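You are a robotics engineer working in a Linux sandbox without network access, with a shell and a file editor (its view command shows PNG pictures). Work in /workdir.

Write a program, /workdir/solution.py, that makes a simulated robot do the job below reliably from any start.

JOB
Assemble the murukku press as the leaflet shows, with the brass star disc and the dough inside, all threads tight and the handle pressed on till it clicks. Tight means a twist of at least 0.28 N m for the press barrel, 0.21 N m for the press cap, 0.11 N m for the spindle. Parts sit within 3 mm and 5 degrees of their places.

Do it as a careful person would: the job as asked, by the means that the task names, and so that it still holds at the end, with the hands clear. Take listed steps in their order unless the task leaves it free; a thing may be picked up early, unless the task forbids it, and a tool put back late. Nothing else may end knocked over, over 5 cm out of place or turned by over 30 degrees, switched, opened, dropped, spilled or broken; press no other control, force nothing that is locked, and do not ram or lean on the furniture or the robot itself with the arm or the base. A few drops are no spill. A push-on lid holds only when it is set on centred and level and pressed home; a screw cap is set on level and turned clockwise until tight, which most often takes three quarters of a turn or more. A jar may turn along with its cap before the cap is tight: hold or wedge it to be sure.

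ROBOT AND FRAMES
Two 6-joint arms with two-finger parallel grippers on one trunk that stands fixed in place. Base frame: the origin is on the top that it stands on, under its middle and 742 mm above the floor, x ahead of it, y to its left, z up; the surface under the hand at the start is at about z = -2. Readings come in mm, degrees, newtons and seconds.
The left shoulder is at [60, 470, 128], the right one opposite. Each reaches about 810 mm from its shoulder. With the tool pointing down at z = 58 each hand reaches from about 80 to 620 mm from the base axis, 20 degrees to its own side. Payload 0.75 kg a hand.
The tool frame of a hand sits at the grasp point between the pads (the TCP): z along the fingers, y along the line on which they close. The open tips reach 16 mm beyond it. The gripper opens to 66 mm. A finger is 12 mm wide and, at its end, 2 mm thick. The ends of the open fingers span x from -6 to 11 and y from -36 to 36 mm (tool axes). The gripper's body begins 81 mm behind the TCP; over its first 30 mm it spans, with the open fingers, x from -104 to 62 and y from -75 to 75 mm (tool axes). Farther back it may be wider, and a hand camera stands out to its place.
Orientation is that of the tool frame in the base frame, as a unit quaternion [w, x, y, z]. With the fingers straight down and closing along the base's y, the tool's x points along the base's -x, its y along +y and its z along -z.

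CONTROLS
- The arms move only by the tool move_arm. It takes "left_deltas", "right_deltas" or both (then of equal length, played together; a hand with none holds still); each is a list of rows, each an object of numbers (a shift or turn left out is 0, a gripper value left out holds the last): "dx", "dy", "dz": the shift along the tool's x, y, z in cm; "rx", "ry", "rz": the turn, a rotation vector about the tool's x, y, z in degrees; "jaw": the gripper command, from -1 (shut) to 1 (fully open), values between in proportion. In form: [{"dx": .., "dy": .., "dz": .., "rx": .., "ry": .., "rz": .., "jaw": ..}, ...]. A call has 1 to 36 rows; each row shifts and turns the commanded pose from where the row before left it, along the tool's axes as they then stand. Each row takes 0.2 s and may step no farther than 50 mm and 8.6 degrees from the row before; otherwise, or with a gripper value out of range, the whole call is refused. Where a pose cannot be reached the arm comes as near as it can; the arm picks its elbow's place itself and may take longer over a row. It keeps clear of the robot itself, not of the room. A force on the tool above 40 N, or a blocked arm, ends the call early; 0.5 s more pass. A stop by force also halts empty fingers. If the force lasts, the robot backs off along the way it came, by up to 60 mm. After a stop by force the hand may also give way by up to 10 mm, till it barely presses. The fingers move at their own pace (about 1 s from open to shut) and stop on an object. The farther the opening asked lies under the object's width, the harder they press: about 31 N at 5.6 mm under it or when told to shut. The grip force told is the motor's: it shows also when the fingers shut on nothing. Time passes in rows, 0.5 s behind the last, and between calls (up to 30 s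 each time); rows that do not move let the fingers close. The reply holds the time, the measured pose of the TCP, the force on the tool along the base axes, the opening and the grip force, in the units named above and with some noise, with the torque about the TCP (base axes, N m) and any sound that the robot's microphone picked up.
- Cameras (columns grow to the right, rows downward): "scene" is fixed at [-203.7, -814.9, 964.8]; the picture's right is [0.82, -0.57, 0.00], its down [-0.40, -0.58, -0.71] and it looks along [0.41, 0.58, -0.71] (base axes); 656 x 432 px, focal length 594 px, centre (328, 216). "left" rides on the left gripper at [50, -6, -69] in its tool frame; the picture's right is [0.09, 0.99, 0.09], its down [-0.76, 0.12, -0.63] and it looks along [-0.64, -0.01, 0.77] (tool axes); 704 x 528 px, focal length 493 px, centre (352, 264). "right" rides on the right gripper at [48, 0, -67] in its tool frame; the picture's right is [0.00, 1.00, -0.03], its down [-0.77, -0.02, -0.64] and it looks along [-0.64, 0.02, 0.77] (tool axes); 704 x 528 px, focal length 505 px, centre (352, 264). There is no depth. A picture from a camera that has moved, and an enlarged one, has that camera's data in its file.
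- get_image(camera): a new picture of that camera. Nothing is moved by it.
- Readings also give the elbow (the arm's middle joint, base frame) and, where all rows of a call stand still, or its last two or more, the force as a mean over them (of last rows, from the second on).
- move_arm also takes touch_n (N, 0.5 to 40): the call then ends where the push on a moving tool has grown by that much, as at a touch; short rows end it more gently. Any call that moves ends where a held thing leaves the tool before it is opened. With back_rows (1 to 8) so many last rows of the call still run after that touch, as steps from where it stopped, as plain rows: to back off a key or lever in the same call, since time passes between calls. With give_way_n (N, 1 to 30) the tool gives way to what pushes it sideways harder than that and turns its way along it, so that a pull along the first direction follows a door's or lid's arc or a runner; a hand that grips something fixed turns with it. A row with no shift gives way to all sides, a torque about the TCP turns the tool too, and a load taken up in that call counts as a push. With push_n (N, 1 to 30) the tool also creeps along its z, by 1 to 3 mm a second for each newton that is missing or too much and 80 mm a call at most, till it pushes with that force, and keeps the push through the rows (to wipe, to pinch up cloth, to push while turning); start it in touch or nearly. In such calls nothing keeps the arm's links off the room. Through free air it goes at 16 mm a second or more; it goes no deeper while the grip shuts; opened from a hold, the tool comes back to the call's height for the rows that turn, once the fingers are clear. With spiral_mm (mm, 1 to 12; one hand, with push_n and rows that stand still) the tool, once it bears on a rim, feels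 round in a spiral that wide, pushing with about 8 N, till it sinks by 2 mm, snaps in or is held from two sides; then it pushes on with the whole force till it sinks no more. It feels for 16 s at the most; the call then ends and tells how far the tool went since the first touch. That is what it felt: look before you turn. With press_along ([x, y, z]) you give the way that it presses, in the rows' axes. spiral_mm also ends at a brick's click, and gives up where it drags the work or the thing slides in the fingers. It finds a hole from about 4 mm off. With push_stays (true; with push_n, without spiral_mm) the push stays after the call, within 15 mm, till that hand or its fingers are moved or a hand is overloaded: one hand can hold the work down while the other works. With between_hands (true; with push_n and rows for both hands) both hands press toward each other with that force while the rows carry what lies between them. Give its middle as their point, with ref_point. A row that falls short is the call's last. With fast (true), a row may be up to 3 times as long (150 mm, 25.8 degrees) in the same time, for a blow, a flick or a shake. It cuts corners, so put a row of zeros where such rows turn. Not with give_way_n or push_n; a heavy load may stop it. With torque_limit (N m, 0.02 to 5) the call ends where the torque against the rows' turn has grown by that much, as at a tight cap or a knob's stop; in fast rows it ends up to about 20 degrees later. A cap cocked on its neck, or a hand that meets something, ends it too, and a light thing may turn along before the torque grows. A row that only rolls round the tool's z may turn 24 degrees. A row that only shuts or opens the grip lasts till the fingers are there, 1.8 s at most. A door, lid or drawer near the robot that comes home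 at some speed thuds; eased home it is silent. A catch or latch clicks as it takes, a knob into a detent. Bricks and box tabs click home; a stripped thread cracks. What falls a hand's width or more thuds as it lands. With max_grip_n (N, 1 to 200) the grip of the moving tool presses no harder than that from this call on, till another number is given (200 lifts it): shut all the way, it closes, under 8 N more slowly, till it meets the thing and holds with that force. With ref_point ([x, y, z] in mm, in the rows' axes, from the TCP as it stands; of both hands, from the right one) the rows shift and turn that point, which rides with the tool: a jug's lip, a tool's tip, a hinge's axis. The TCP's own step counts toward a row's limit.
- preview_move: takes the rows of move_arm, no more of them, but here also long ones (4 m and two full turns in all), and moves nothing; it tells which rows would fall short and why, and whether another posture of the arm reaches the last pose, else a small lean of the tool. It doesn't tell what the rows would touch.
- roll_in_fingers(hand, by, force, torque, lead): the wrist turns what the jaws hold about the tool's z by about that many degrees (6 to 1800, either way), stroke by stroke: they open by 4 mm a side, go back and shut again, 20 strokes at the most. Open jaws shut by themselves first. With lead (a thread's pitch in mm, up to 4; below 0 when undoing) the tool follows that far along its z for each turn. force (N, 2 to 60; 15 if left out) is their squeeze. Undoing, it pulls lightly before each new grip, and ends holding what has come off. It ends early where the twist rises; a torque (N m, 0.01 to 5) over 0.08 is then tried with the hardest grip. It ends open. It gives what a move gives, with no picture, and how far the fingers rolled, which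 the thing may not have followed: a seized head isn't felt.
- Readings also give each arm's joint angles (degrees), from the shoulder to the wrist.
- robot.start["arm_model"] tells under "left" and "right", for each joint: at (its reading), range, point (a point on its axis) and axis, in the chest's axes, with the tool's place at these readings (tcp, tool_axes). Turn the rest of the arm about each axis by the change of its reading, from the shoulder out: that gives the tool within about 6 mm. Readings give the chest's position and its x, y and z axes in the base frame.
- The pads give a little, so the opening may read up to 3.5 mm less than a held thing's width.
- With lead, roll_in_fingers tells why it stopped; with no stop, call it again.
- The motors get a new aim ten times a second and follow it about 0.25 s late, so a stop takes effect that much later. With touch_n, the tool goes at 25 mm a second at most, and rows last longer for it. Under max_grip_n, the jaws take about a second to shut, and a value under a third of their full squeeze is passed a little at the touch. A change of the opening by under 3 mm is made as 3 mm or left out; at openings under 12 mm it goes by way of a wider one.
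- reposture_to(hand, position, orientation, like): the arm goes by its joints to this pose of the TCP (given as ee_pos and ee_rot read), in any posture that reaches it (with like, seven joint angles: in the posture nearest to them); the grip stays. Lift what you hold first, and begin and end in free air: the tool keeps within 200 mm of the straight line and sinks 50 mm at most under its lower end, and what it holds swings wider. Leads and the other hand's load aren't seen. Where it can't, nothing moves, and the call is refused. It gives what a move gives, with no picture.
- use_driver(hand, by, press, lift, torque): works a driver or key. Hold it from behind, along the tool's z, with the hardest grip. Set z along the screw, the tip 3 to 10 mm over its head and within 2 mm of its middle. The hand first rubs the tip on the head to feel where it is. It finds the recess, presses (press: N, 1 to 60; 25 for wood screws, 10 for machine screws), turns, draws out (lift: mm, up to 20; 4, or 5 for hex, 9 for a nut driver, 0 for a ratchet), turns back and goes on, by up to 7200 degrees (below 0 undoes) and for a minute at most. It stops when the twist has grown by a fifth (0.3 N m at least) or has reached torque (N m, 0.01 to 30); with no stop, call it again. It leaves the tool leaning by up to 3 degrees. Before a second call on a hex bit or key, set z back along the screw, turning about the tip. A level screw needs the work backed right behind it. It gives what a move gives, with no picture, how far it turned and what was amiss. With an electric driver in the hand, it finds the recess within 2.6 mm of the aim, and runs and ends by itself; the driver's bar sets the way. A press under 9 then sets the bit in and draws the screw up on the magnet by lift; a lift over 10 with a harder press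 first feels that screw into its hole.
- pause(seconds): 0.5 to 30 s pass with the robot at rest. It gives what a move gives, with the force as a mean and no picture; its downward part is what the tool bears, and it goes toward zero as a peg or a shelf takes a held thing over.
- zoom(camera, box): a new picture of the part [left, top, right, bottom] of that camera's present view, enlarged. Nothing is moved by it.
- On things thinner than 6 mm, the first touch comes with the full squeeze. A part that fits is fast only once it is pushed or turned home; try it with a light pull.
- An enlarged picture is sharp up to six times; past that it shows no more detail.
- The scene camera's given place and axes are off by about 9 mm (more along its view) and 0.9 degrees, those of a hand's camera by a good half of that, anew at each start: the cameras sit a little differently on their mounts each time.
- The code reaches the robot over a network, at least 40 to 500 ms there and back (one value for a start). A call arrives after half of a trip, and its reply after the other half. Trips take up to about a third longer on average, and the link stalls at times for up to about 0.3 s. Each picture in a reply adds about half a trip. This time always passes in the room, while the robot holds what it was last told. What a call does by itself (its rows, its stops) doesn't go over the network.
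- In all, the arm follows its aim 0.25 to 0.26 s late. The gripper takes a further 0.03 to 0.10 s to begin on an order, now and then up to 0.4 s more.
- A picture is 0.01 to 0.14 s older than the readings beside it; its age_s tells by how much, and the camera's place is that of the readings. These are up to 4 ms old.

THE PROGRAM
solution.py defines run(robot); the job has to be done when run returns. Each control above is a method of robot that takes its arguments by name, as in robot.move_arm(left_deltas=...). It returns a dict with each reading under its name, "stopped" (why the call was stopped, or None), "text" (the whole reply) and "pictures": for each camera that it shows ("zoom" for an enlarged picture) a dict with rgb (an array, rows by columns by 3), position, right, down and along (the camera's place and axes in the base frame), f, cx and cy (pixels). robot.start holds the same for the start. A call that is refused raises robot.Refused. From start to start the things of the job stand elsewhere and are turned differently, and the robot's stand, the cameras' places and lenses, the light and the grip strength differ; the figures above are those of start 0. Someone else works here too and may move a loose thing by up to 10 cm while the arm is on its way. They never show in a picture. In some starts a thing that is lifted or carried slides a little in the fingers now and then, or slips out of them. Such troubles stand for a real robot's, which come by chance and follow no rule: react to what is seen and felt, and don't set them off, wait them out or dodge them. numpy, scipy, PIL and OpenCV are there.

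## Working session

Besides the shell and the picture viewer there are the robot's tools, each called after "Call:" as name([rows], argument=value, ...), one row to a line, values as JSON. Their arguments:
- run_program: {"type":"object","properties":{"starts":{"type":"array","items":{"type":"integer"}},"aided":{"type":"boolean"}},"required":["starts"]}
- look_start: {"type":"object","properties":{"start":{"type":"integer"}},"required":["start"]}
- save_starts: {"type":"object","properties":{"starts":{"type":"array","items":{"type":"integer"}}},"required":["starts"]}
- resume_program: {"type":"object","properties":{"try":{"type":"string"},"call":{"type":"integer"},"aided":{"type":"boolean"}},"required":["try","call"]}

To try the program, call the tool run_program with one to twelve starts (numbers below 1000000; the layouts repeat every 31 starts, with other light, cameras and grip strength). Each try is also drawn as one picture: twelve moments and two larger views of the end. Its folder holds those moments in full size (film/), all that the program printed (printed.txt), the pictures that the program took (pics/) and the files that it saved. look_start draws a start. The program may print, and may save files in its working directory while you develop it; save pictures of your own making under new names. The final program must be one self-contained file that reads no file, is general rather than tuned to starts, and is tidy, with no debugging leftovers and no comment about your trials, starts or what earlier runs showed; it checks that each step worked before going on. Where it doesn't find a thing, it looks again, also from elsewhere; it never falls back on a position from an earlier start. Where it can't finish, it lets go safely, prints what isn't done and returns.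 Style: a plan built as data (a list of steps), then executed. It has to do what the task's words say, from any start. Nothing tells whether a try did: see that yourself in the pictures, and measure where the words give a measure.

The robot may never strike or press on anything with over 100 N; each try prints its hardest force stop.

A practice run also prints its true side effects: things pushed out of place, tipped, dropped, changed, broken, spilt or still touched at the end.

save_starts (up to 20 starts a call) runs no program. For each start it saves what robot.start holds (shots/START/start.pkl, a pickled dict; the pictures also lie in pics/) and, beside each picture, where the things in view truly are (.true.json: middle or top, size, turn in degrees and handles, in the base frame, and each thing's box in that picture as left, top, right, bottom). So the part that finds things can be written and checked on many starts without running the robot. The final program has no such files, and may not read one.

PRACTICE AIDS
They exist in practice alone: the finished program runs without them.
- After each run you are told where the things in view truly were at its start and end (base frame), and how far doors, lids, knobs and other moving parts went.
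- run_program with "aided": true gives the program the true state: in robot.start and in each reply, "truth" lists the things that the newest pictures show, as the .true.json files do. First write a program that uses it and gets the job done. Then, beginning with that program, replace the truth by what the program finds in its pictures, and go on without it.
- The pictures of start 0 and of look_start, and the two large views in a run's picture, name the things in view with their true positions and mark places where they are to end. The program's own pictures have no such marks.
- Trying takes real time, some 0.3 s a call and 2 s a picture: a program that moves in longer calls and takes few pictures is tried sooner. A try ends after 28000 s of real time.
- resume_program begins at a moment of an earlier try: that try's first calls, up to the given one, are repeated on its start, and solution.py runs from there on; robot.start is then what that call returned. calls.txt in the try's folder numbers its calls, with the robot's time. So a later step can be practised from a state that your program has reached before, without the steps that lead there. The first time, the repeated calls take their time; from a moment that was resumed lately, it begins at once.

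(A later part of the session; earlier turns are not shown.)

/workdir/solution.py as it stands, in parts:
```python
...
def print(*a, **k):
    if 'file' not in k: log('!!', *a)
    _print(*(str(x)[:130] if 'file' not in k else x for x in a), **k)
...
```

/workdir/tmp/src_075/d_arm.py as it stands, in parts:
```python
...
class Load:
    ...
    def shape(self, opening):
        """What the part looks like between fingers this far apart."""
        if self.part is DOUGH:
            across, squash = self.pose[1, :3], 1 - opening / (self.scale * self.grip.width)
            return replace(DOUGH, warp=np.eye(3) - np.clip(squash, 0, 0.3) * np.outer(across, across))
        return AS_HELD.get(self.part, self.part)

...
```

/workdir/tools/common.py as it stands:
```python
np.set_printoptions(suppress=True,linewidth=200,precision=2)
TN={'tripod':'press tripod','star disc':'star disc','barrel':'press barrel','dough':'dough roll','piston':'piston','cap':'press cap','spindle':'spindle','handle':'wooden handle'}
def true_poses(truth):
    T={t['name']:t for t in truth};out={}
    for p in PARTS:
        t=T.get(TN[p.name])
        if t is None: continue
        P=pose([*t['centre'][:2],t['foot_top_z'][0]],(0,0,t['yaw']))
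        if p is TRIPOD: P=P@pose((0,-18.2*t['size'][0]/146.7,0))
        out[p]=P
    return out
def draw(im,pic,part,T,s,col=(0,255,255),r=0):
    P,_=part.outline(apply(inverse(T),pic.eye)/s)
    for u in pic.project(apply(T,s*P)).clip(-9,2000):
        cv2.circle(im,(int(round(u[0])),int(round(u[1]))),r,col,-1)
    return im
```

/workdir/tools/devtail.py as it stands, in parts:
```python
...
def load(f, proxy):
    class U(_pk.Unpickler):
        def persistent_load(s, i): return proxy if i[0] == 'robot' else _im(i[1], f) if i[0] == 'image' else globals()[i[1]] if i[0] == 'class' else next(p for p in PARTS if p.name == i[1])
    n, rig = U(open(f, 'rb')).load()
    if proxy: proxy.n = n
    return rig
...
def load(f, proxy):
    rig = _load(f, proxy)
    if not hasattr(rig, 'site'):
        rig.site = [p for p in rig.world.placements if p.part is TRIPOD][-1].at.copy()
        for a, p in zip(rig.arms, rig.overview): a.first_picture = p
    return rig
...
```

```bash
cd /workdir && sed -n '/^===== 10 /,/^===== 11 /p' runs/068_start108/log.txt | sed -n '/#585/,$p' | cut -c1-200 | sed "s/move_a {'\(left\|right\)_deltas': /mv /"; cat shots/0/pics/000_scene.true.json 2>/dev/null | head -c 2500; ls shots | head
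```

```text
   #585 t990 mv 2, 'max_grip_n': 200.0} p[164.6, -73.4, 220.7] F[2.2, 4.3, 1.1] M[-0.13, 0.13, 0.02] o42.4 g0.1  
   #586 t990 mv 2} p[164.6, -73.4, 220.7] F[1.4, 3.8, 2.1] M[-0.05, 0.15, -0.02] o42.4 g0.0  
   #587 get_image {'camera': 'right'} 
  BETWEEN spindle [0.33 0.24 0.52] q 0.89 n 66 in tool [ 0.84 -0.42 14.32]
   #588 t994 mv 16} p[164.8, -73.4, 220.7] F[1.5, 5.8, 2.6] M[-0.27, 0.21, 0.03] o42.4 g0.0  
   #589 t996 mv 2} p[164.1, -72.9, 220.5] F[5.6, 18.2, 6.9] M[-0.37, 0.01, -0.02] o42.4 g0.1  
  settled 1 calls, miss [ 0.38  0.26 -1.37 -0.59 -0.54  0.37] sag [ 0.08  0.29  0.15 -0.06 -0.02  0.11]
   #590 t997 mv 2, 'max_grip_n': 200.0} p[163.7, -73.1, 220.1] F[3.6, 10.1, 0.8] M[-0.16, 0.07, 0.04] o21.4 g32.8  
   #591 t998 mv 2} p[163.9, -73.2, 219.8] F[-0.2, 2.5, 12.5] M[0.05, -0.03, -0.04] o21.4 g33.4  
   #592 t999 mv 2} p[163.8, -73.1, 219.4] F[-1.4, -5.5, 5.1] M[0.4, -0.07, 0.02] o21.4 g33.3  
   #593 t1000 mv 2} p[163.7, -73.0, 219.0] F[0.1, -0.4, 9.0] M[0.25, -0.16, 0.06] o21.4 g32.6  
   #594 t1001 mv 2} p[163.7, -72.9, 218.6] F[-1.3, -1.0, 8.3] M[0.16, -0.05, 0.09] o21.4 g33.3  
   #595 t1002 mv 2} p[163.9, -72.7, 218.1] F[0.9, 1.2, 9.5] M[0.14, -0.01, 0.03] o21.2 g33.1  
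   #596 t1004 mv 2} p[163.9, -72.7, 217.7] F[0.2, -0.6, 8.6] M[0.3, 0.03, 0.05] o21.6 g33.3  
   #597 t1004 mv 2} p[164.2, -72.9, 217.3] F[0.2, 1.5, 9.4] M[0.1, 0.09, 0.04] o21.6 g33.2  
   #598 t1006 mv 2} p[164.2, -72.9, 216.9] F[1.1, 2.6, 9.3] M[0.02, 0.14, 0.04] o21.6 g32.9  
   #599 t1006 mv 2} p[164.1, -72.9, 216.6] F[1.1, 2.1, 10.1] M[0.09, 0.14, 0.01] o21.6 g32.7  
   #600 t1008 mv 2} p[164.1, -73.0, 216.2] F[-0.7, -0.1, 6.9] M[0.24, 0.07, 0.04] o21.6 g33.1  
   #601 t1009 mv 2} p[164.1, -73.0, 215.8] F[0.5, -0.2, 7.7] M[0.29, -0.05, 0.02] o21.6 g33.1  
   #602 t1010 mv 2} p[164.0, -73.1, 215.3] F[-1.2, -3.3, 3.3] M[0.34, -0.07, 0.02] o21.6 g32.8  
  STROKE 0 -159..149 [167.83 -81.06 219.54] [ 0.04  0.09 -4.43] 21.6 .03 .07 .09 .03 .06 .04 .04 .01 .04 .03 .03
   #603 t1011 mv 2} p[164.0, -73.1, 215.4] F[-2.8, -6.9, -0.7] M[0.41, -0.09, -0.01] o21.6 g32.6  
   #604 t1012 mv 2, 'max_grip_n': 200.0} p[164.4, -73.3, 215.4] F[1.0, 0.6, -2.4] M[0.12, 0.06, 0.0] o42.4 g0.0  
   #605 t1013 mv 2} p[164.4, -73.3, 215.4] F[0.5, 1.4, -1.0] M[0.06, 0.07, 0.01] o42.4 g0.1  
   #606 get_image {'camera': 'right'} 
  BETWEEN spindle [ 0.24 -0.13  0.86] q 0.82 n 68 in tool [ 0.45 -0.33 12.99]
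   #607 t1017 mv 16} p[164.8, -73.7, 215.2] F[2.0, 5.6, 2.3] M[-0.3, 0.17, 0.0] o42.4 g0.1  
   #608 t1018 mv 2} p[163.2, -71.7, 217.6] F[-0.1, 0.6, -8.9] M[0.25, -0.19, 0.0] o42.4 g0.1  
   #609 t1019 mv 2} p[164.5, -73.2, 216.3] F[4.5, 18.4, 6.4] M[-0.36, -0.01, 0.03] o42.4 g0.0  
  settled 2 calls, miss [ 0.77  0.21 -1.44 -0.45 -0.04 -0.13] sag [ 0.09  0.35 -0.   -0.24  0.03  0.11]
   #610 t1020 mv 2, 'max_grip_n': 200.0} p[164.1, -73.1, 216.6] F[4.1, 18.0, 4.9] M[-0.37, 0.13, -0.02] o21.6 g33.4  
   #611 t1021 mv 2} p[164.2, -73.1, 216.4] F[2.0, 8.6, 16.6] M[-0.41, 0.05, -0.04] o21.6 g33.2  
   #612 t1022 mv 2} p[164.2, -73.0, 216.0] F[0.4, 0.8, 20.4] M[0.39, -0.02, 0.01] o21.6 g32.9  
   #613 t1023 mv 2} p[164.0, -73.0, 215.4] F[0.5, 4.3, 12.3] M[0.45, 0.02, 0.06] o21.6 g33.4  
   #614 t1024 mv 2} p[164.0, -73.0, 215.0] F[3.4, 12.8, 18.0] M[-0.26, 0.04, 0.02] o21.6 g33.4  
   #615 t1026 mv 2} p[164.3, -73.0, 214.7] F[3.4, 12.8, 18.5] M[-0.26, 0.02, 0.05] o21.6 g33.1  
   #616 t1026 mv 2} p[164.3, -73.1, 214.4] F[2.2, 10.1, 16.3] M[-0.19, -0.05, 0.04] o21.6 g32.9  
   #617 t1028 mv 2} p[164.1, -73.4, 213.6] F[1.3, 1.6, 8.5] M[0.13, -0.09, 0.04] o21.6 g32.5  
   #618 t1029 mv 2} p[164.0, -73.0, 212.7] F[-1.7, -0.9, 7.0] M[0.43, -0.23, 0.06] o21.6 g33.6  
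   #619 t1030 mv 2} p[163.9, -72.9, 212.0] F[0.8, 6.6, 7.7] M[0.0, 0.07, 0.03] o21.6 g33.3  
   #620 t1031 mv 2} p[164.1, -72.7, 211.1] F[1.5, 4.6, 16.7] M[-0.13, -0.05, 0.07] o21.6 g33.1  
   #621 t1032 mv 2} p[164.1, -73.2, 210.4] F[0.1, 4.5, 5.1] M[0.14, -0.07, 0.08] o21.6 g33.5  
   #622 t1033 mv 2} p[164.6, -73.8, 209.3] F[-0.9, -2.5, 0.2] M[0.37, -0.03, 0.3] o21.6 g32.8  
  STROKE 2 -151..155 [168.08 -80.98 216.02] [ 0.32 -0.7  -6.97] 21.6 .02 .07 .01 .04 .04 .05 .08 .03 .07 .09 .31
  MOVED piston [170.0, -79.0, 119.0] [170.0, -79.0, 122.0] 0
   #623 t1034 mv 2} p[164.1, -74.2, 212.0] F[-0.5, -1.5, -0.6] M[0.4, 0.01, -0.09] o21.6 g32.8  
   #624 t1035 mv 2, 'max_grip_n': 200.0} p[164.0, -74.5, 212.2] F[0.6, 5.8, 3.2] M[-0.19, 0.07, 0.01] o41.8 g0.1  
   #625 t1036 mv 2} p[163.9, -74.9, 212.2] F[0.1, 0.3, -2.5] M[0.38, -0.07, 0.0] o41.8 g0.1  
   #626 t1044 mv 31} p[162.5, -74.5, 265.4] F[-5.8, -17.3, -10.7] M[0.34, -0.16, -0.05] o41.8 g0.0  
   #627 get_image {'camera': 'right'} 
  seen cap:0.89/0.6 spindle:0.87/1.0 | cost 361.1 s 0.942 table -8.1 new [] slack [ 0.    0.   -0.09 -0.    0.    0.  ] 0.7s
  INSPECT spindle proud -1.28 tilt 0.2 [167.49 -81.85 132.19] moved [-0.71 -0.52] vs truth (array([-3.37, -2.78,  0.19]), 0) tripod yaw -22.0
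== checkpoint s10 627 real 1600 s
===== 11 set the handle on the spindle
{"time_s": 0.0, "things": [{"name": "press tripod", "centre": [327.0, -34.0, 33.0], "size": [136.0, 120.0, 71.0], "yaw": -82.0, "tilt": 0, "foot_top_z": [-2.0, 69.0], "box": [290, 196, 321, 226]}, {"name": "star disc", "centre": [309.0, 179.0, 12.0], "size": [51.0, 51.0, 3.0], "yaw": -117.0, "tilt": 0, "foot_top_z": [11.0, 13.0], "box": [262, 166, 283, 181]}, {"name": "dough roll", "centre": [423.0, 260.0, 29.0], "size": [40.0, 40.0, 54.0], "yaw": 95.0, "tilt": 0, "foot_top_z": [2.0, 56.0], "box": [286, 123, 302, 148]}, {"name": "piston", "centre": [220.0, -301.0, 13.0], "size": [45.0, 45.0, 22.0], "yaw": 76.0, "tilt": 0, "foot_top_z": [1.0, 24.0], "box": [363, 316, 372, 337]}, {"name": "press barrel", "centre": [435.0, 182.0, 41.0], "size": [52.0, 52.0, 79.0], "yaw": 63.0, "tilt": 0, "foot_top_z": [2.0, 80.0], "box": [303, 126, 325, 164]}, {"name": "press cap", "centre": [393.0, -322.0, 14.0], "size": [59.0, 59.0, 25.0], "yaw": 6.0, "tilt": 0, "foot_top_z": [1.0, 26.0], "box": [420, 279, 450, 305]}, {"name": "spindle", "centre": [354.0, -408.0, 47.0], "size": [22.0, 22.0, 91.0], "yaw": 29.0, "tilt": 0, "foot_top_z": [1.0, 92.0], "box": [448, 303, 462, 334]}, {"name": "wooden handle", "centre": [257.0, -385.0, 10.0], "size": [103.0, 20.0, 17.0], "yaw": 164.0, "tilt": 0, "foot_top_z": [1.0, 18.0], "box": [377, 335, 430, 358]}, {"name": "disc tray", "centre": [380.0, 222.0, 4.0], "size": [222.0, 261.0, 13.0], "yaw": -97.0, "tilt": 0, "foot_top_z": [-2.0, 11.0], "box": [226, 120, 342, 199]}, {"name": "noodle disc", "centre": [316.0, 280.0, 12.0], "size": [51.0, 51.0, 3.0], "yaw": -97.0, "tilt": 0, "foot_top_z": [11.0, 13.0], "box": [244, 145, 264, 158]}, {"name": "spindle tray", "centre": [303.0, -367.0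, 13.0], "size": [203.0, 240.0, 31.0], "yaw": -97.0, "tilt": 0, "foot_top_z": [-2.0, 29.0], "box": [361, 272, 496, 397]}, {"name": "murukku press leaflet", "centre": [626.0, -109.0, 130.0], "size": [420.0, 193.0, 265.0], "yaw": -94.0, "tilt": 0, "foot_top_z": [-2.0, 263.0], "box": [374, 49, 559, 265]}]}0
1
10
11
12
13
14
15
16
17
```

```bash
cd /workdir && cat > dev/x1.py <<'EOF'
import numpy as np
L=open('log.txt','w')
def show(o,tag):
    T={t['name']:t for t in o.get('truth') or []}
    ex=[l for l in o['text'].split('\n') if l and not l.startswith(('time','left_','right_','chest','left joints','right joints'))]
    s=' | '.join('%s %s %s y%s'%(n[-4:],T[n]['centre'][2],T[n]['foot_top_z'],T[n]['yaw']) for n in ('spindle','press cap','piston','dough roll','press barrel') if n in T).replace('.0','')
    print(tag,'z',o['right_ee_pos'][2],'q',o['right_joint angles'][6],'Fz',o['right_contact_force'][2],'Mz',o['right_ft_torque'][2],s,ex or '',file=L); L.flush()
def run(robot):
    show(robot.start,'start')
    for k in range(14):
        o=robot.move_arm(right_deltas=[{'rz':14},{'rz':14}]); show(o,'roll%d'%k)
        if o['right_ft_torque'][2]>0.22 or abs(o['right_joint angles'][6])>150 and k>3: break
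    for k in range(4): show(robot.pause(seconds=0.5),'pause')
    for k in range(12):
        show(robot.move_arm(right_deltas=[{'rz':-12},{'rz':-12}]),'back%d'%k)
    for k in range(14):
        o=robot.move_arm(right_deltas=[{'rz':12},{'rz':12}]); show(o,'roll%d'%k)
        if o['right_ft_torque'][2]>0.22 or abs(o['right_joint angles'][6])>150 and k>3: break
EOF
cp dev/x1.py solution.py
```

```text
(no output)
```

Call:
resume_program(try="068_start108", call=611, aided=true)

```text
start 108: the program ran to its end; ended at 1058 s after 35 calls; force stops 0; side effects: press spindle is still touched; press spindle was turned back after it was tightened; picture: runs/079_start108/film.png
truly, at the start (base frame, mm): press tripod middle [353.0, -91.0, 28.0], turned 41.0 degrees; star disc middle [271.0, 166.0, 5.0], turned -69.0 degrees; dough roll middle [356.0, 295.0, 23.0], turned 139.0 degrees; press barrel middle [381.0, 208.0, 36.0], turned -159.0 degrees; press cap middle [382.0, -337.0, 8.0], turned 164.0 degrees; spindle middle [370.0, -404.0, 42.0], turned -76.0 degrees; wooden handle middle [294.0, -395.0, 4.0], turned -84.0 degrees; disc tray middle [326.0, 227.0, -3.0], turned -79.0 degrees; murukku press leaflet middle [587.0, -66.0, 124.0], turned -89.0 degrees; noodle disc middle [251.0, 267.0, 5.0], turned -79.0 degrees; spindle tray middle [326.0, -363.0, 8.0], turned -102.0 degrees
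truly, at the end (base frame, mm): press tripod middle [180.0, -67.0, 28.0], turned -39.0 degrees; press barrel middle [170.0, -80.0, 97.0], turned 28.0 degrees; press cap middle [170.0, -80.0, 145.0], turned -105.0 degrees; spindle middle [170.0, -80.0, 180.0], turned 156.0 degrees; wooden handle middle [294.0, -395.0, 4.0], turned -84.0 degrees; noodle disc middle [252.0, 269.0, 5.0], turned -80.0 degrees; disc tray middle [327.0, 228.0, -3.0], turned -80.0 degrees; spindle tray middle [326.0, -363.0, 8.0], turned -102.0 degrees; murukku press leaflet middle [587.0, -66.0, 124.0], turned -89.0 degrees
```

```bash
cd /workdir && cat runs/079_start108/log.txt
```

```text
start z 216.5 q -151.5 Fz 17.7 Mz -0.02 ndle 181 [134, 227] y44 |  cap 143 [130, 156] y-79 | rrel 97 [57, 137] y47 
roll0 z 216.1 q -124.0 Fz 18.3 Mz 0.02 ndle 180 [134, 227] y17 |  cap 143 [130, 156] y-79 | rrel 97 [57, 137] y47 
roll1 z 215.4 q -96.1 Fz 15.5 Mz 0.06 ndle 180 [134, 226] y-11 |  cap 143 [130, 156] y-79 | rrel 97 [57, 137] y47 
roll2 z 215.0 q -68.0 Fz 18.7 Mz 0.03 ndle 180 [133, 226] y-39 |  cap 143 [130, 156] y-79 | rrel 97 [57, 137] y47 
roll3 z 214.6 q -40.3 Fz 18.8 Mz 0.05 ndle 179 [133, 225] y-67 |  cap 143 [130, 156] y-79 | rrel 97 [57, 137] y47 
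roll4 z 214.2 q -12.3 Fz 19.6 Mz 0.05 ndle 179 [133, 225] y-95 |  cap 143 [130, 156] y-79 | rrel 97 [57, 137] y47 
roll5 z 213.6 q 16.1 Fz 9.1 Mz 0.06 ndle 178 [132, 225] y-123 |  cap 143 [130, 156] y-79 | rrel 97 [57, 137] y47 
roll6 z 213.1 q 44.0 Fz 8.6 Mz 0.04 ndle 178 [132, 224] y-150 |  cap 143 [130, 156] y-79 | rrel 97 [57, 137] y47 
roll7 z 212.1 q 71.8 Fz 15.3 Mz 0.08 ndle 178 [132, 224] y-177 |  cap 143 [130, 156] y-79 | rrel 97 [57, 137] y47 
roll8 z 211.6 q 99.6 Fz 7.7 Mz 0.04 ndle 177 [131, 224] y156 |  cap 143 [130, 156] y-79 | rrel 97 [57, 137] y47 
roll9 z 210.7 q 127.8 Fz 12.1 Mz 0.06 ndle 177 [131, 223] y129 |  cap 143 [130, 156] y-79 | rrel 97 [57, 137] y47 
roll10 z 209.4 q 154.9 Fz 9.0 Mz 0.23 ndle 177 [131, 223] y121 |  cap 143 [130, 156] y-81 | rrel 97 [57, 137] y46 
pause z 208.6 q 156.0 Fz 3.6 Mz 0.02 ndle 177 [131, 223] y121 |  cap 143 [130, 156] y-81 | rrel 97 [57, 137] y46 
pause z 208.5 q 156.1 Fz 3.9 Mz 0.04 ndle 177 [131, 223] y121 |  cap 143 [130, 156] y-81 | rrel 97 [57, 137] y46 
pause z 208.4 q 156.1 Fz 9.9 Mz 0.06 ndle 177 [131, 223] y121 |  cap 143 [130, 156] y-81 | rrel 97 [57, 137] y46 
pause z 208.6 q 156.2 Fz 0.6 Mz 0.01 ndle 178 [132, 225] y121 |  cap 144 [132, 157] y-81 | rrel 97 [57, 137] y46 
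back0 z 206.1 q 132.9 Fz -0.9 Mz -0.07 ndle 178 [132, 225] y124 |  cap 144 [132, 157] y-78 | rrel 97 [57, 137] y49 
back1 z 202.6 q 108.9 Fz 1.3 Mz -0.14 ndle 179 [132, 225] y132 |  cap 145 [132, 157] y-70 | rrel 97 [57, 137] y57 
back2 z 201.1 q 85.3 Fz 9.0 Mz -0.11 ndle 179 [133, 225] y140 |  cap 145 [132, 158] y-62 | rrel 97 [57, 137] y65 
back3 z 200.5 q 61.6 Fz 5.8 Mz -0.23 ndle 180 [134, 226] y150 |  cap 145 [133, 158] y-52 | rrel 97 [57, 138] y75 
back4 z 199.7 q 37.3 Fz 0.8 Mz -0.15 ndle 180 [134, 226] y163 |  cap 145 [133, 158] y-42 | rrel 97 [57, 138] y86 
back5 z 199.3 q 13.3 Fz -0.5 Mz -0.18 ndle 180 [134, 226] y174 |  cap 145 [133, 158] y-31 | rrel 97 [57, 138] y98 
back6 z 199.3 q -10.4 Fz -0.1 Mz -0.23 ndle 180 [134, 226] y-173 |  cap 146 [133, 158] y-18 | rrel 97 [57, 138] y111 
back7 z 198.9 q -34.4 Fz -0.5 Mz -0.14 ndle 180 [133, 226] y-157 |  cap 145 [132, 158] y-7 | rrel 97 [57, 137] y122 
back8 z 199.1 q -58.1 Fz -0.1 Mz -0.26 ndle 180 [134, 226] y-141 |  cap 145 [133, 158] y9 | rrel 97 [57, 138] y138 
back9 z 198.8 q -82.5 Fz 0.6 Mz -0.24 ndle 180 [134, 226] y-126 |  cap 145 [133, 158] y24 | rrel 97 [57, 138] y153 
back10 z 198.6 q -106.5 Fz -1.1 Mz -0.26 ndle 180 [134, 226] y-111 |  cap 145 [133, 158] y39 | rrel 97 [57, 138] y168 
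back11 z 198.0 q -130.7 Fz 0.7 Mz -0.18 ndle 180 [134, 226] y-96 |  cap 145 [133, 158] y49 | rrel 97 [57, 138] y-179 
roll0 z 198.0 q -108.2 Fz 0.0 Mz 0.06 ndle 180 [134, 227] y-113 |  cap 145 [133, 158] y32 | rrel 97 [57, 138] y164 
roll1 z 197.5 q -84.3 Fz -4.3 Mz 0.05 ndle 180 [133, 226] y-128 |  cap 145 [132, 158] y17 | rrel 97 [57, 137] y149 
roll2 z 197.9 q -60.2 Fz -0.3 Mz 0.09 ndle 180 [134, 227] y-110 |  cap 145 [132, 158] y-11 | rrel 97 [57, 138] y121 
roll3 z 197.4 q -36.4 Fz 0.6 Mz 0.14 ndle 180 [134, 226] y-128 |  cap 145 [132, 158] y-29 | rrel 97 [57, 137] y103 
roll4 z 197.3 q -12.6 Fz -2.7 Mz 0.14 ndle 180 [134, 226] y-147 |  cap 145 [132, 158] y-48 | rrel 97 [57, 137] y84 
roll5 z 197.1 q 11.7 Fz -0.2 Mz 0.13 ndle 180 [134, 227] y-166 |  cap 145 [132, 158] y-67 | rrel 97 [57, 138] y65 
roll6 z 197.0 q 35.6 Fz -0.2 Mz 0.13 ndle 180 [134, 226] y175 |  cap 145 [132, 158] y-86 | rrel 97 [57, 137] y47 
roll7 z 197.0 q 59.3 Fz 1.7 Mz 0.27 ndle 180 [134, 226] y156 |  cap 145 [132, 158] y-105 | rrel 97 [57, 137] y28 
```

```bash
cd /workdir && cat > dev/x2.py <<'EOF'
import numpy as np
L=open('log.txt','w')
V=int(open('/workdir/tmp/variant').read()); open('/workdir/tmp/variant','w').write(str(V+1))
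def show(o,tag):
    T={t['name']:t for t in o.get('truth') or []}
    ex=[l for l in o['text'].split('\n') if l and not l.startswith(('time','left_','right_','chest','left joints','right joints'))]
    s=' | '.join('%s %s y%s'%(n[-4:],T[n]['foot_top_z'],T[n]['yaw']) for n in ('spindle','press cap','piston','dough roll') if n in T).replace('.0','')
    print(tag,'z',o['right_ee_pos'][2],'q',o['right_joint angles'][6],'Fz',o['right_contact_force'][2],'Mz',o['right_ft_torque'][2],s,ex or '',file=L); L.flush()
def run(robot):
    print('variant',V,file=L)
    show(robot.start,'start')
    step=14
    if V==0: show(robot.move_arm(right_deltas=[{'dz':-0.4},{'dz':-0.4}]),'relax')
    if V==1: step=4
    for k in range(40):
        o=robot.move_arm(right_deltas=[{'rz':step},{'rz':step}]); show(o,'roll%d'%k)
        if o['right_ft_torque'][2]>0.2 or abs(o['right_joint angles'][6])>150 and k>3: break
    for k in range(4): show(robot.pause(seconds=0.5),'pause')
EOF
echo 0 > tmp/variant; cp dev/x2.py solution.py
```

```text
(no output)
```

Call:
resume_program(try="068_start108", call=611, aided=true)

```text
start 108: the program ran to its end; ended at 1033 s after 11 calls; force stops 0; side effects: press spindle is still touched; picture: runs/080_start108/film.png
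truly, at the start (base frame, mm): press tripod middle [353.0, -91.0, 28.0], turned 41.0 degrees; star disc middle [271.0, 166.0, 5.0], turned -69.0 degrees; dough roll middle [356.0, 295.0, 23.0], turned 139.0 degrees; press barrel middle [381.0, 208.0, 36.0], turned -159.0 degrees; press cap middle [382.0, -337.0, 8.0], turned 164.0 degrees; spindle middle [370.0, -404.0, 42.0], turned -76.0 degrees; wooden handle middle [294.0, -395.0, 4.0], turned -84.0 degrees; disc tray middle [326.0, 227.0, -3.0], turned -79.0 degrees; murukku press leaflet middle [587.0, -66.0, 124.0], turned -89.0 degrees; noodle disc middle [251.0, 267.0, 5.0], turned -79.0 degrees; spindle tray middle [326.0, -363.0, 8.0], turned -102.0 degrees
truly, at the end (base frame, mm): press tripod middle [179.0, -67.0, 28.0], turned -24.0 degrees; press barrel middle [172.0, -82.0, 97.0], turned 44.0 degrees; press cap middle [172.0, -82.0, 144.0], turned -81.0 degrees; spindle middle [171.0, -81.0, 180.0], turned -68.0 degrees; wooden handle middle [294.0, -395.0, 4.0], turned -84.0 degrees; noodle disc middle [252.0, 269.0, 5.0], turned -80.0 degrees; disc tray middle [327.0, 228.0, -3.0], turned -80.0 degrees; spindle tray middle [326.0, -363.0, 8.0], turned -102.0 degrees; murukku press leaflet middle [587.0, -66.0, 124.0], turned -89.0 degrees
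```

```bash
cd /workdir && cat runs/080_start108/log.txt; cat tmp/variant; sed -n '/^===== 10 /,/AGAIN/p' runs/077_start108/log.txt | head -0; grep -n "#6[01][0-9] \|#60[0-9] " runs/077_start108/log.txt | cut -c1-170 | sed "s/move_a {'\(left\|right\)_deltas': /mv /"
```

```text
variant 0
start z 216.5 q -151.5 Fz 17.7 Mz -0.02 ndle [134, 227] y44 |  cap [130, 156] y-79 
relax z 216.6 q -151.5 Fz -0.2 Mz -0.04 ndle [134, 227] y44 |  cap [130, 156] y-79 
roll0 z 216.1 q -124.1 Fz -0.8 Mz 0.03 ndle [134, 227] y17 |  cap [130, 156] y-79 
roll1 z 215.6 q -96.3 Fz 0.5 Mz 0.01 ndle [134, 226] y-11 |  cap [130, 156] y-79 
roll2 z 215.3 q -68.2 Fz 2.6 Mz 0.09 ndle [133, 226] y-39 |  cap [130, 156] y-79 
roll3 z 214.8 q -40.9 Fz 0.3 Mz 0.19 ndle [133, 226] y-65 |  cap [130, 156] y-79 
roll4 z 213.8 q -12.8 Fz 0.0 Mz 0.12 ndle [133, 226] y-67 |  cap [131, 156] y-80 
roll5 z 213.5 q 15.2 Fz -0.3 Mz 0.23 ndle [134, 226] y-68 |  cap [131, 157] y-81 
pause z 213.0 q 16.3 Fz 7.1 Mz 0.05 ndle [133, 226] y-68 |  cap [131, 156] y-82 
pause z 212.4 q 16.4 Fz 5.6 Mz 0.05 ndle [133, 226] y-68 |  cap [131, 156] y-82 
pause z 212.3 q 16.4 Fz -0.3 Mz 0.03 ndle [133, 226] y-68 |  cap [131, 156] y-82 
pause z 212.3 q 16.4 Fz 5.4 Mz 0.03 ndle [133, 226] y-68 |  cap [131, 156] y-82 
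1131:   #600 t1000 mv 2} p[164.8, -73.1, 220.6] F[0.3, 0.8, 10.2] M[0.5, -0.32, 0.0] o21.6 g32.9  
133:   #601 t1001 mv 2} p[164.7, -73.2, 220.6] F[0.7, 1.3, 11.1] M[0.3, -0.15, 0.07] o21.6 g32.7  
135:   #602 t1002 mv 2} p[164.4, -73.3, 220.2] F[1.5, 3.9, 14.9] M[0.05, 0.02, 0.05] o21.6 g32.7  
137:   #603 t1003 mv 2} p[163.8, -73.4, 219.6] F[-0.5, 0.5, 9.6] M[0.02, 0.0, 0.08] o21.4 g33.3  
139:   #604 t1004 mv 2} p[163.5, -73.1, 219.1] F[-0.8, -0.7, 8.4] M[0.1, 0.05, 0.07] o21.4 g33.1  
141:   #605 t1005 mv 2} p[163.5, -72.8, 218.6] F[0.3, 3.0, 9.1] M[-0.1, 0.08, 0.05] o21.6 g33.6  
143:   #606 t1006 mv 2} p[163.6, -72.5, 218.1] F[0.7, 0.5, 7.3] M[-0.28, 0.2, 0.05] o21.6 g32.4  
145:   #607 t1007 mv 2} p[163.6, -72.3, 217.7] F[2.8, 9.8, 14.4] M[-0.24, 0.13, 0.05] o21.6 g32.9  
147:   #608 t1008 mv 2} p[163.9, -72.2, 217.3] F[0.7, 6.1, 9.5] M[-0.12, 0.13, 0.05] o21.4 g32.2  
150:   #609 t1009 mv 2} p[164.0, -72.1, 217.3] F[-1.7, -4.7, -0.3] M[0.51, -0.07, -0.05] o21.4 g33.2  
151:   #610 t1011 mv 2, 'max_grip_n': 200.0} p[163.8, -72.1, 217.2] F[-1.0, -1.7, -3.4] M[0.37, -0.05, -0.02] o42.4 g0.1  
152:   #611 t1012 mv 2} p[163.8, -72.0, 217.2] F[0.0, -1.4, -1.9] M[0.09, 0.03, 0.01] o42.4 g0.1  
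153:   #612 get_image {'camera': 'right'} 
155:   #613 t1016 mv 15} p[163.3, -72.1, 217.2] F[2.0, 4.8, 1.9] M[-0.22, -0.02, 0.01] o42.4 g0.0  
156:   #614 get_image {'camera': 'scene'} 
157:   #615 get_image {'camera': 'right'} 
159:   #616 t1017 mv 2} p[163.4, -71.8, 219.4] F[4.7, 18.4, 5.9] M[-0.33, 0.17, 0.09] o42.4 g0.0  
160:   #617 t1018 mv 2} p[164.6, -72.6, 217.3] F[3.1, 15.1, 4.7] M[-0.12, -0.11, 0.02] o42.4 g0.0  
162:   #618 t1020 mv 2, 'max_grip_n': 200.0} p[164.7, -72.7, 217.3] F[2.5, 11.3, 2.7] M[0.27, -0.15, -0.1] o21.6 g33.2  
163:   #619 t1020 mv 2} p[164.7, -72.8, 217.2] F[0.9, 2.9, 10.5] M[0.48, -0.06, -0.01] o21.6 g33.3  
```

```bash
cd /workdir && cat dev/tight.py; grep -l "turned back" -r runs/*/ --include=*.txt --include=*.json 2>/dev/null | head; ls runs/080_start108; ls tmp | head -80; ls pics | head
```

```text
def script(rig):
    for k in range(8):
        y = rig.left.robot.truth['press cap']
        log('===== ROUND', k)
        carry_out(rig.left.robot, rig, 'screw', screw_home, SPINDLE_JOINT)
        z = rig.left.robot.truth['press cap']
        print('RESULT turned', wrapped(z['yaw'] - y['yaw']), 'moved', np.subtract(z['centre'], y['centre']))
calls.txt
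film
film.png
log.txt
printed.txt
solution.py
a.png
a.py
b.py
ba.pkl
c.py
calpics.pkl
cover.pkl
cv.py
df.py
df2.py
dv.py
e.py
e1.py
e2.py
e3.py
ff.py
final_055.py
final_067.py
final_071.py
final_075.py
hh.pkl
hh.py
hh2.py
lb.py
m.png
m1.png
m2.png
mv.py
mv2.py
prof
rows0.pkl
rows1.pkl
s1.py
s_427.py
s_tr.py
site.py
src_031
src_036
src_046
src_049
src_051
src_056
src_057
src_058
src_062
src_067
src_071
src_075
src_v1
t.py
t1.py
t2.py
t3.py
t4.py
t5.py
t6.py
t7.py
variant
w.py
```

View /workdir/runs/080_start108/film.png

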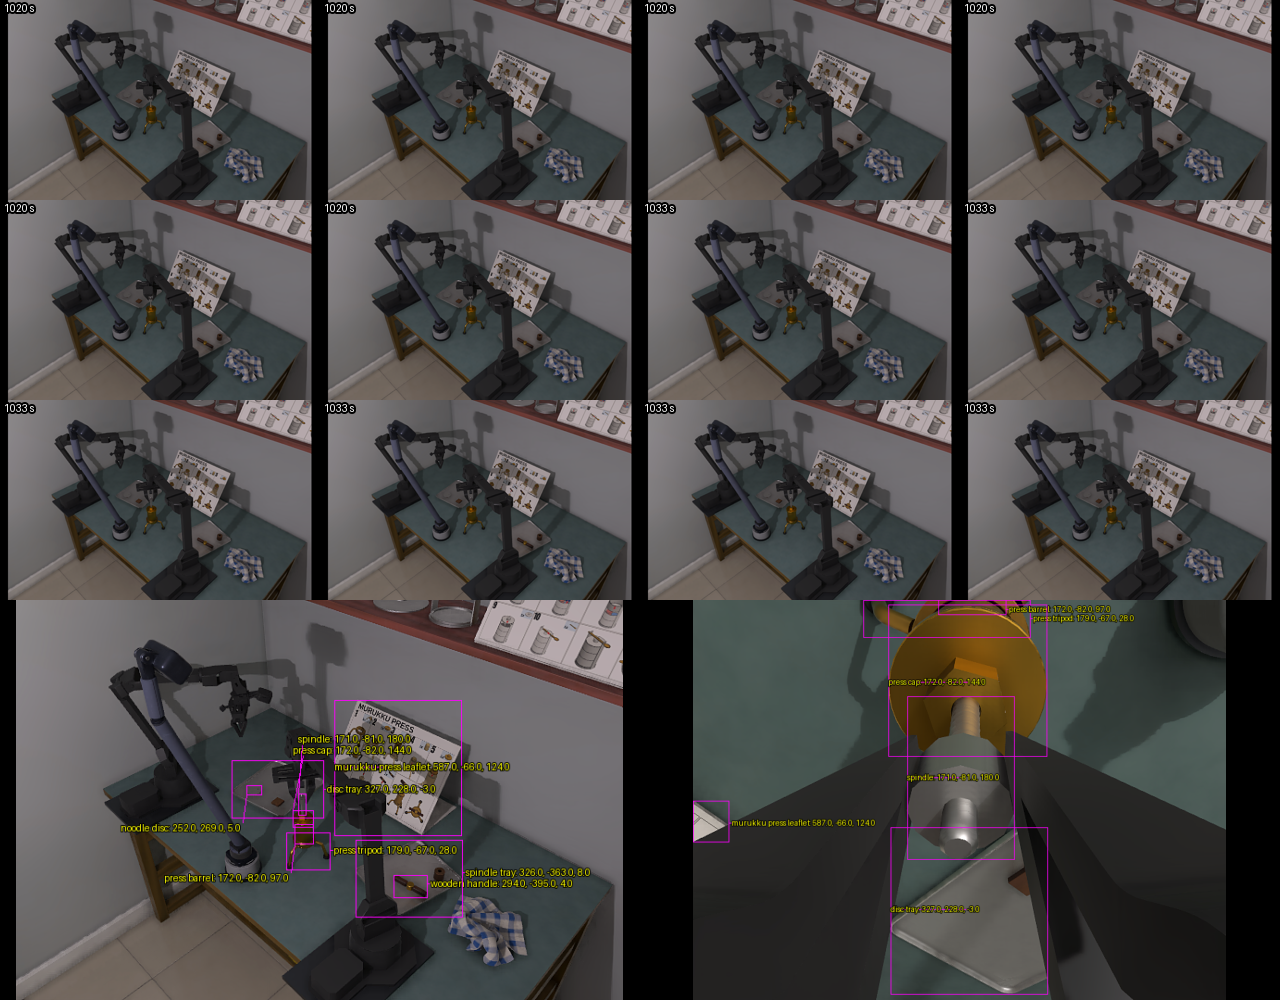

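```bash
cd /workdir && ls runs | head -8; ls runs/001_*/pics runs/002_*/pics | head -80; ls runs/*/pics/*zoom*.png | wc -l
```

```text
057_start53
057_start57
057_start60
057_start61
057_start63
057_start64
057_start65
057_start66
0ls: cannot access 'runs/001_*/pics': No such file or directory
ls: cannot access 'runs/002_*/pics': No such file or directory
ls: cannot access 'runs/*/pics/*zoom*.png': No such file or directory
```

```bash
cd /workdir && cat > dev/x3.py <<'EOF'
import numpy as np
from scipy.spatial.transform import Rotation as R
def run(robot):
    r=R.from_euler('y',180-20,degrees=True); x,y,z,w=r.as_quat()
    robot.reposture_to(hand='right',position=[370,-120,230],orientation=[w,x,y,z])
    robot.get_image(camera='right')
    for bx in range(0,704,235):
        for by in range(0,528,176):
            robot.zoom(camera='right',box=[bx,by,min(704,bx+235),by+176])
EOF
cp dev/x3.py solution.py
```

```text
(no output)
```

Call:
resume_program(try="068_start108", call=1)

```text
start 108: the program ran to its end; ended at 7 s after 11 calls; force stops 0; side effects: none; picture: runs/081_start108/film.png
truly, at the start (base frame, mm): press tripod middle [353.0, -91.0, 28.0], turned 41.0 degrees; star disc middle [271.0, 166.0, 5.0], turned -69.0 degrees; dough roll middle [356.0, 295.0, 23.0], turned 139.0 degrees; press barrel middle [381.0, 208.0, 36.0], turned -159.0 degrees; press cap middle [382.0, -337.0, 8.0], turned 164.0 degrees; spindle middle [370.0, -404.0, 42.0], turned -76.0 degrees; wooden handle middle [294.0, -395.0, 4.0], turned -84.0 degrees; disc tray middle [326.0, 227.0, -3.0], turned -79.0 degrees; murukku press leaflet middle [587.0, -66.0, 124.0], turned -89.0 degrees; noodle disc middle [251.0, 267.0, 5.0], turned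 -79.0 degrees; spindle tray middle [326.0, -363.0, 8.0], turned -102.0 degrees
truly, at the end (base frame, mm): press tripod middle [353.0, -91.0, 28.0], turned 41.0 degrees; star disc middle [271.0, 166.0, 5.0], turned -69.0 degrees; dough roll middle [356.0, 295.0, 23.0], turned 139.0 degrees; press barrel middle [381.0, 208.0, 36.0], turned -159.0 degrees; press cap middle [382.0, -337.0, 8.0], turned 164.0 degrees; spindle middle [370.0, -404.0, 42.0], turned -76.0 degrees; wooden handle middle [294.0, -395.0, 4.0], turned -84.0 degrees; murukku press leaflet middle [587.0, -66.0, 124.0], turned -89.0 degrees; disc tray middle [326.0, 227.0, -3.0], turned -79.0 degrees; noodle disc middle [251.0, 267.0, 5.0], turned -79.0 degrees; spindle tray middle [326.0, -363.0, 8.0], turned -102.0 degrees
```

```bash
cd /workdir && ls runs/081_start108/pics; python -c "
import cv2,glob,numpy as np
f=sorted(glob.glob('runs/081_start108/pics/*.png'))
ims=[cv2.imread(x) for x in f]; print([(x[-16:],i.shape) for x,i in zip(f,ims)])
z=[i for x,i in zip(f,ims) if 'zoom' in x]
h,w=z[0].shape[:2]
z=[cv2.resize(i,(w,h)) for i in z]
M=np.hstack([np.vstack(z[3*k:3*k+3]) for k in range(3)]); cv2.imwrite('tmp/leaf.png',M); cv2.imwrite('tmp/m.png',cv2.resize(M,(1400,1050),interpolation=cv2.INTER_AREA))
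"
```

```text
004_right.json
004_right.png
005_zoom.json
005_zoom.png
006_zoom.json
006_zoom.png
007_zoom.json
007_zoom.png
008_zoom.json
008_zoom.png
009_zoom.json
009_zoom.png
010_zoom.json
010_zoom.png
011_zoom.json
011_zoom.png
012_zoom.json
012_zoom.png
013_zoom.json
013_zoom.png
[('cs/004_right.png', (528, 704, 3)), ('ics/005_zoom.png', (528, 704, 3)), ('ics/006_zoom.png', (528, 704, 3)), ('ics/007_zoom.png', (528, 704, 3)), ('ics/008_zoom.png', (528, 704, 3)), ('ics/009_zoom.png', (528, 704, 3)), ('ics/010_zoom.png', (528, 704, 3)), ('ics/011_zoom.png', (528, 704, 3)), ('ics/012_zoom.png', (528, 704, 3)), ('ics/013_zoom.png', (528, 704, 3))]
```

View /workdir/tmp/m.png

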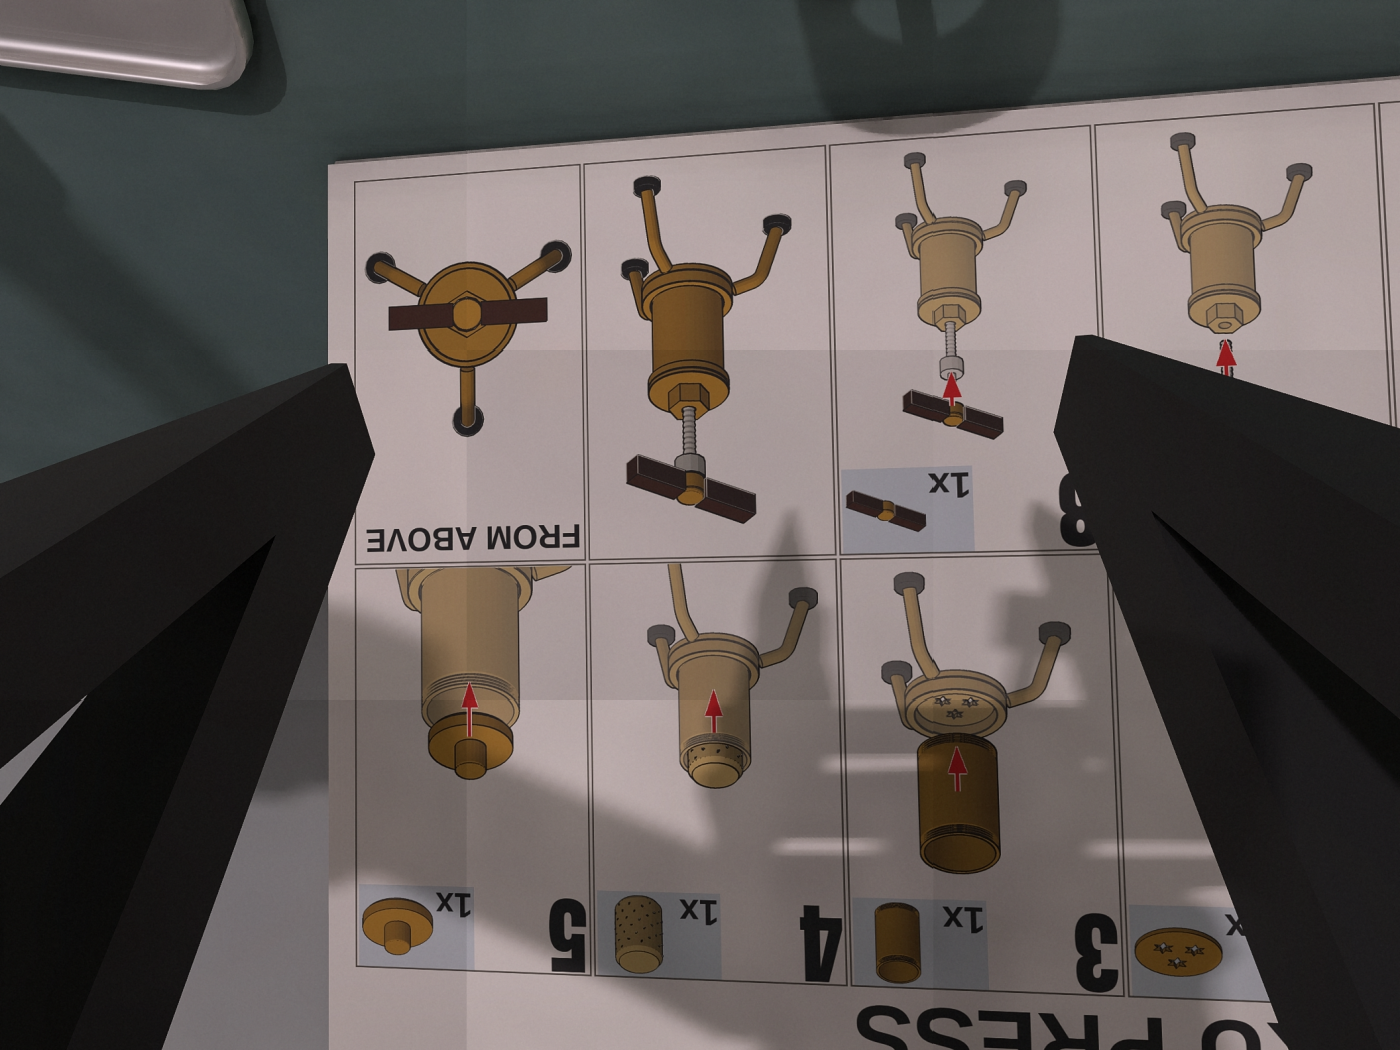

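```bash
cd /workdir && cat > tmp/leaf.py <<'EOF'
import cv2,glob,json,numpy as np
fs=sorted(glob.glob('runs/081_start108/pics/*zoom.png'))
J=json.load(open('runs/081_start108/pics/004_right.json')); print(J)
print(json.load(open(fs[3][:-3]+'json')))
M=cv2.imread('tmp/leaf.png'); k=M.shape[1]/1400
src=np.float32([[835,554],[589,559],[584,164],[825,145]])*k
W,H=1000,1600
A=cv2.getPerspectiveTransform(src,np.float32([[20,20],[W-20,20],[W-20,H-20],[20,H-20]]))
R=cv2.warpPerspective(M,A,(W,H),flags=cv2.INTER_CUBIC)
R=np.clip(R.astype(float)*1.6,0,255).astype(np.uint8)
cv2.imwrite('tmp/rect.png',R); cv2.imwrite('tmp/m.png',R)
EOF
python tmp/leaf.py
```

```text
{'position': [299.2, -117.0, 268.2], 'right': [0.0596, 0.9982, -0.0111], 'down': [0.5506, -0.0236, 0.8345], 'along': [0.8327, -0.0558, -0.5509], 'f': 461.4, 'cx': 352.0, 'cy': 264.0, 'age_s': 0.085}
{'position': [299.4, -116.9, 268.2], 'right': [0.0597, 0.9982, -0.0108], 'down': [0.5501, -0.0239, 0.8348], 'along': [0.833, -0.0557, -0.5505], 'f': 1382.4, 'cx': 350.5, 'cy': 790.9, 'age_s': 0.078}
```

View /workdir/tmp/m.png

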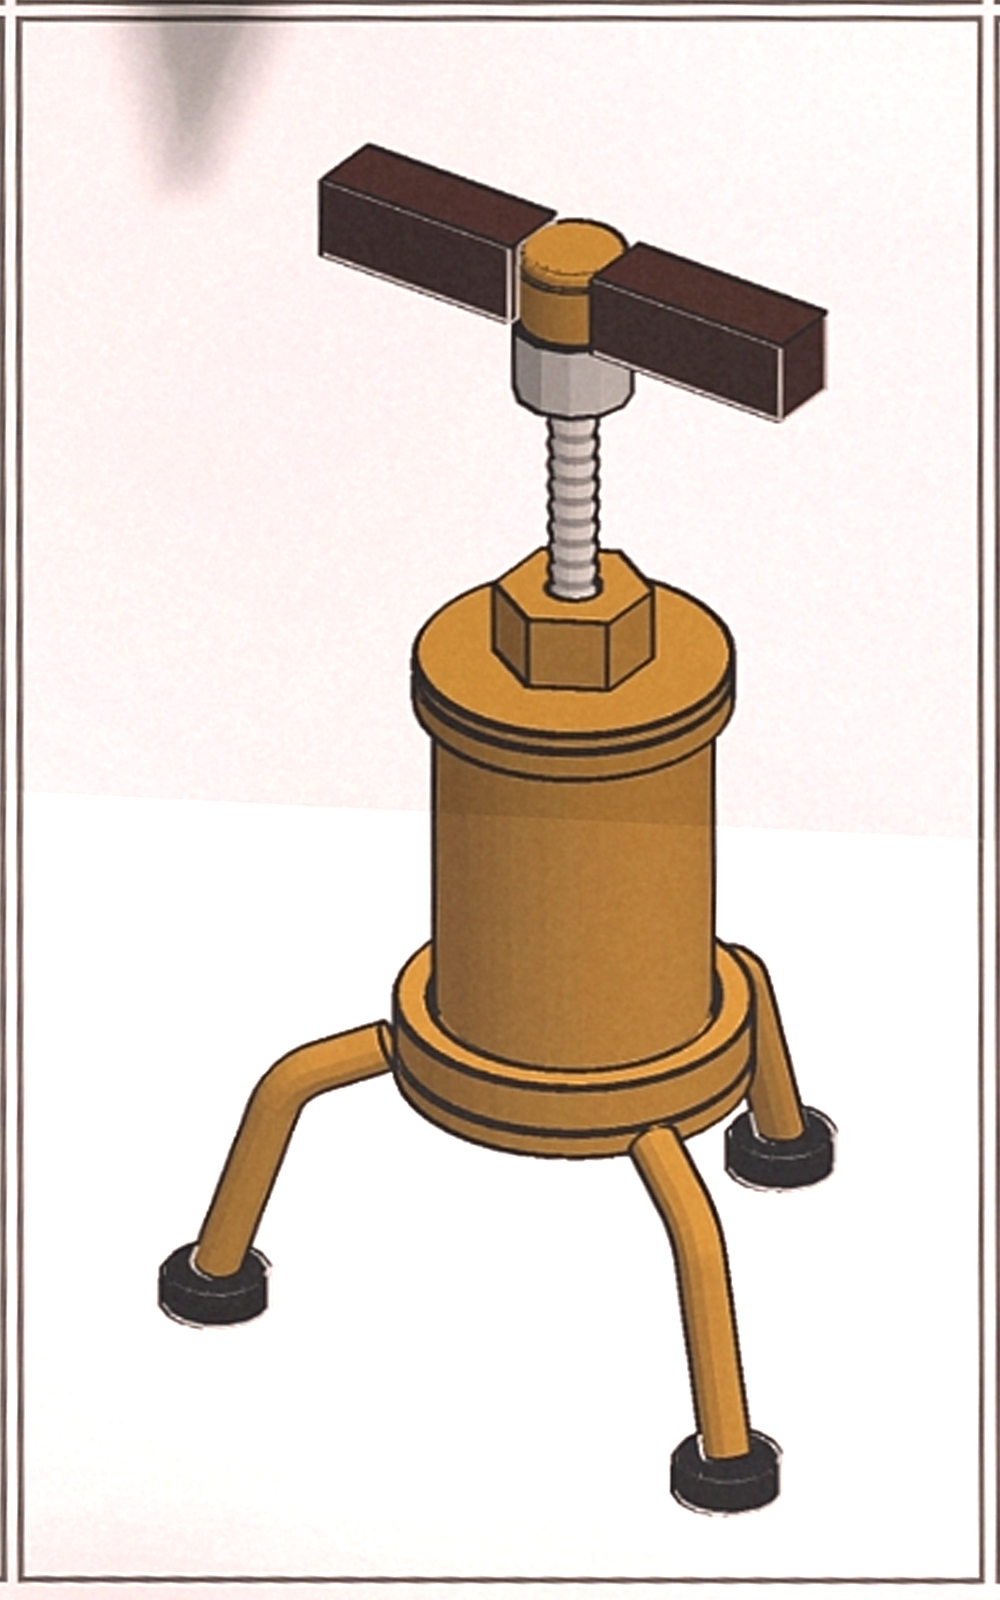

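```bash
cd /workdir && echo 1 > tmp/variant; cp dev/x2.py solution.py; grep -h "INSPECT spindle" runs/0[5-7]*/log.txt | awk '{print $4, $9}' | tr -d ']' | awk '$2<152 && $2>100 {print $1}' | sort -n | tr '\n' ' '
```

```text
-4.42 -1.91 -1.30 -1.28 -1.06 -0.89 -0.89 -0.87 -0.83 -0.77 -0.61 -0.58 -0.29 0.11 0.32 0.35 0.53 0.63 0.77 0.82 0.82 0.82 0.83 0.83 0.92 0.93 0.95 0.97 1.11 1.22 
```

Call:
resume_program(try="068_start108", call=611, aided=true)

```text
start 108: the program ran to its end; ended at 1060 s after 37 calls; force stops 0; side effects: press spindle is still touched; picture: runs/082_start108/film.png
truly, at the start (base frame, mm): press tripod middle [353.0, -91.0, 28.0], turned 41.0 degrees; star disc middle [271.0, 166.0, 5.0], turned -69.0 degrees; dough roll middle [356.0, 295.0, 23.0], turned 139.0 degrees; press barrel middle [381.0, 208.0, 36.0], turned -159.0 degrees; press cap middle [382.0, -337.0, 8.0], turned 164.0 degrees; spindle middle [370.0, -404.0, 42.0], turned -76.0 degrees; wooden handle middle [294.0, -395.0, 4.0], turned -84.0 degrees; disc tray middle [326.0, 227.0, -3.0], turned -79.0 degrees; murukku press leaflet middle [587.0, -66.0, 124.0], turned -89.0 degrees; noodle disc middle [251.0, 267.0, 5.0], turned -79.0 degrees; spindle tray middle [326.0, -363.0, 8.0], turned -102.0 degrees
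truly, at the end (base frame, mm): press tripod middle [176.0, -68.0, 28.0], turned -25.0 degrees; press barrel middle [169.0, -83.0, 98.0], turned 44.0 degrees; press cap middle [170.0, -83.0, 145.0], turned -82.0 degrees; spindle middle [170.0, -83.0, 180.0], turned 150.0 degrees; wooden handle middle [294.0, -395.0, 4.0], turned -84.0 degrees; noodle disc middle [252.0, 269.0, 5.0], turned -80.0 degrees; disc tray middle [327.0, 228.0, -3.0], turned -80.0 degrees; spindle tray middle [326.0, -363.0, 8.0], turned -102.0 degrees; murukku press leaflet middle [587.0, -66.0, 124.0], turned -89.0 degrees
```

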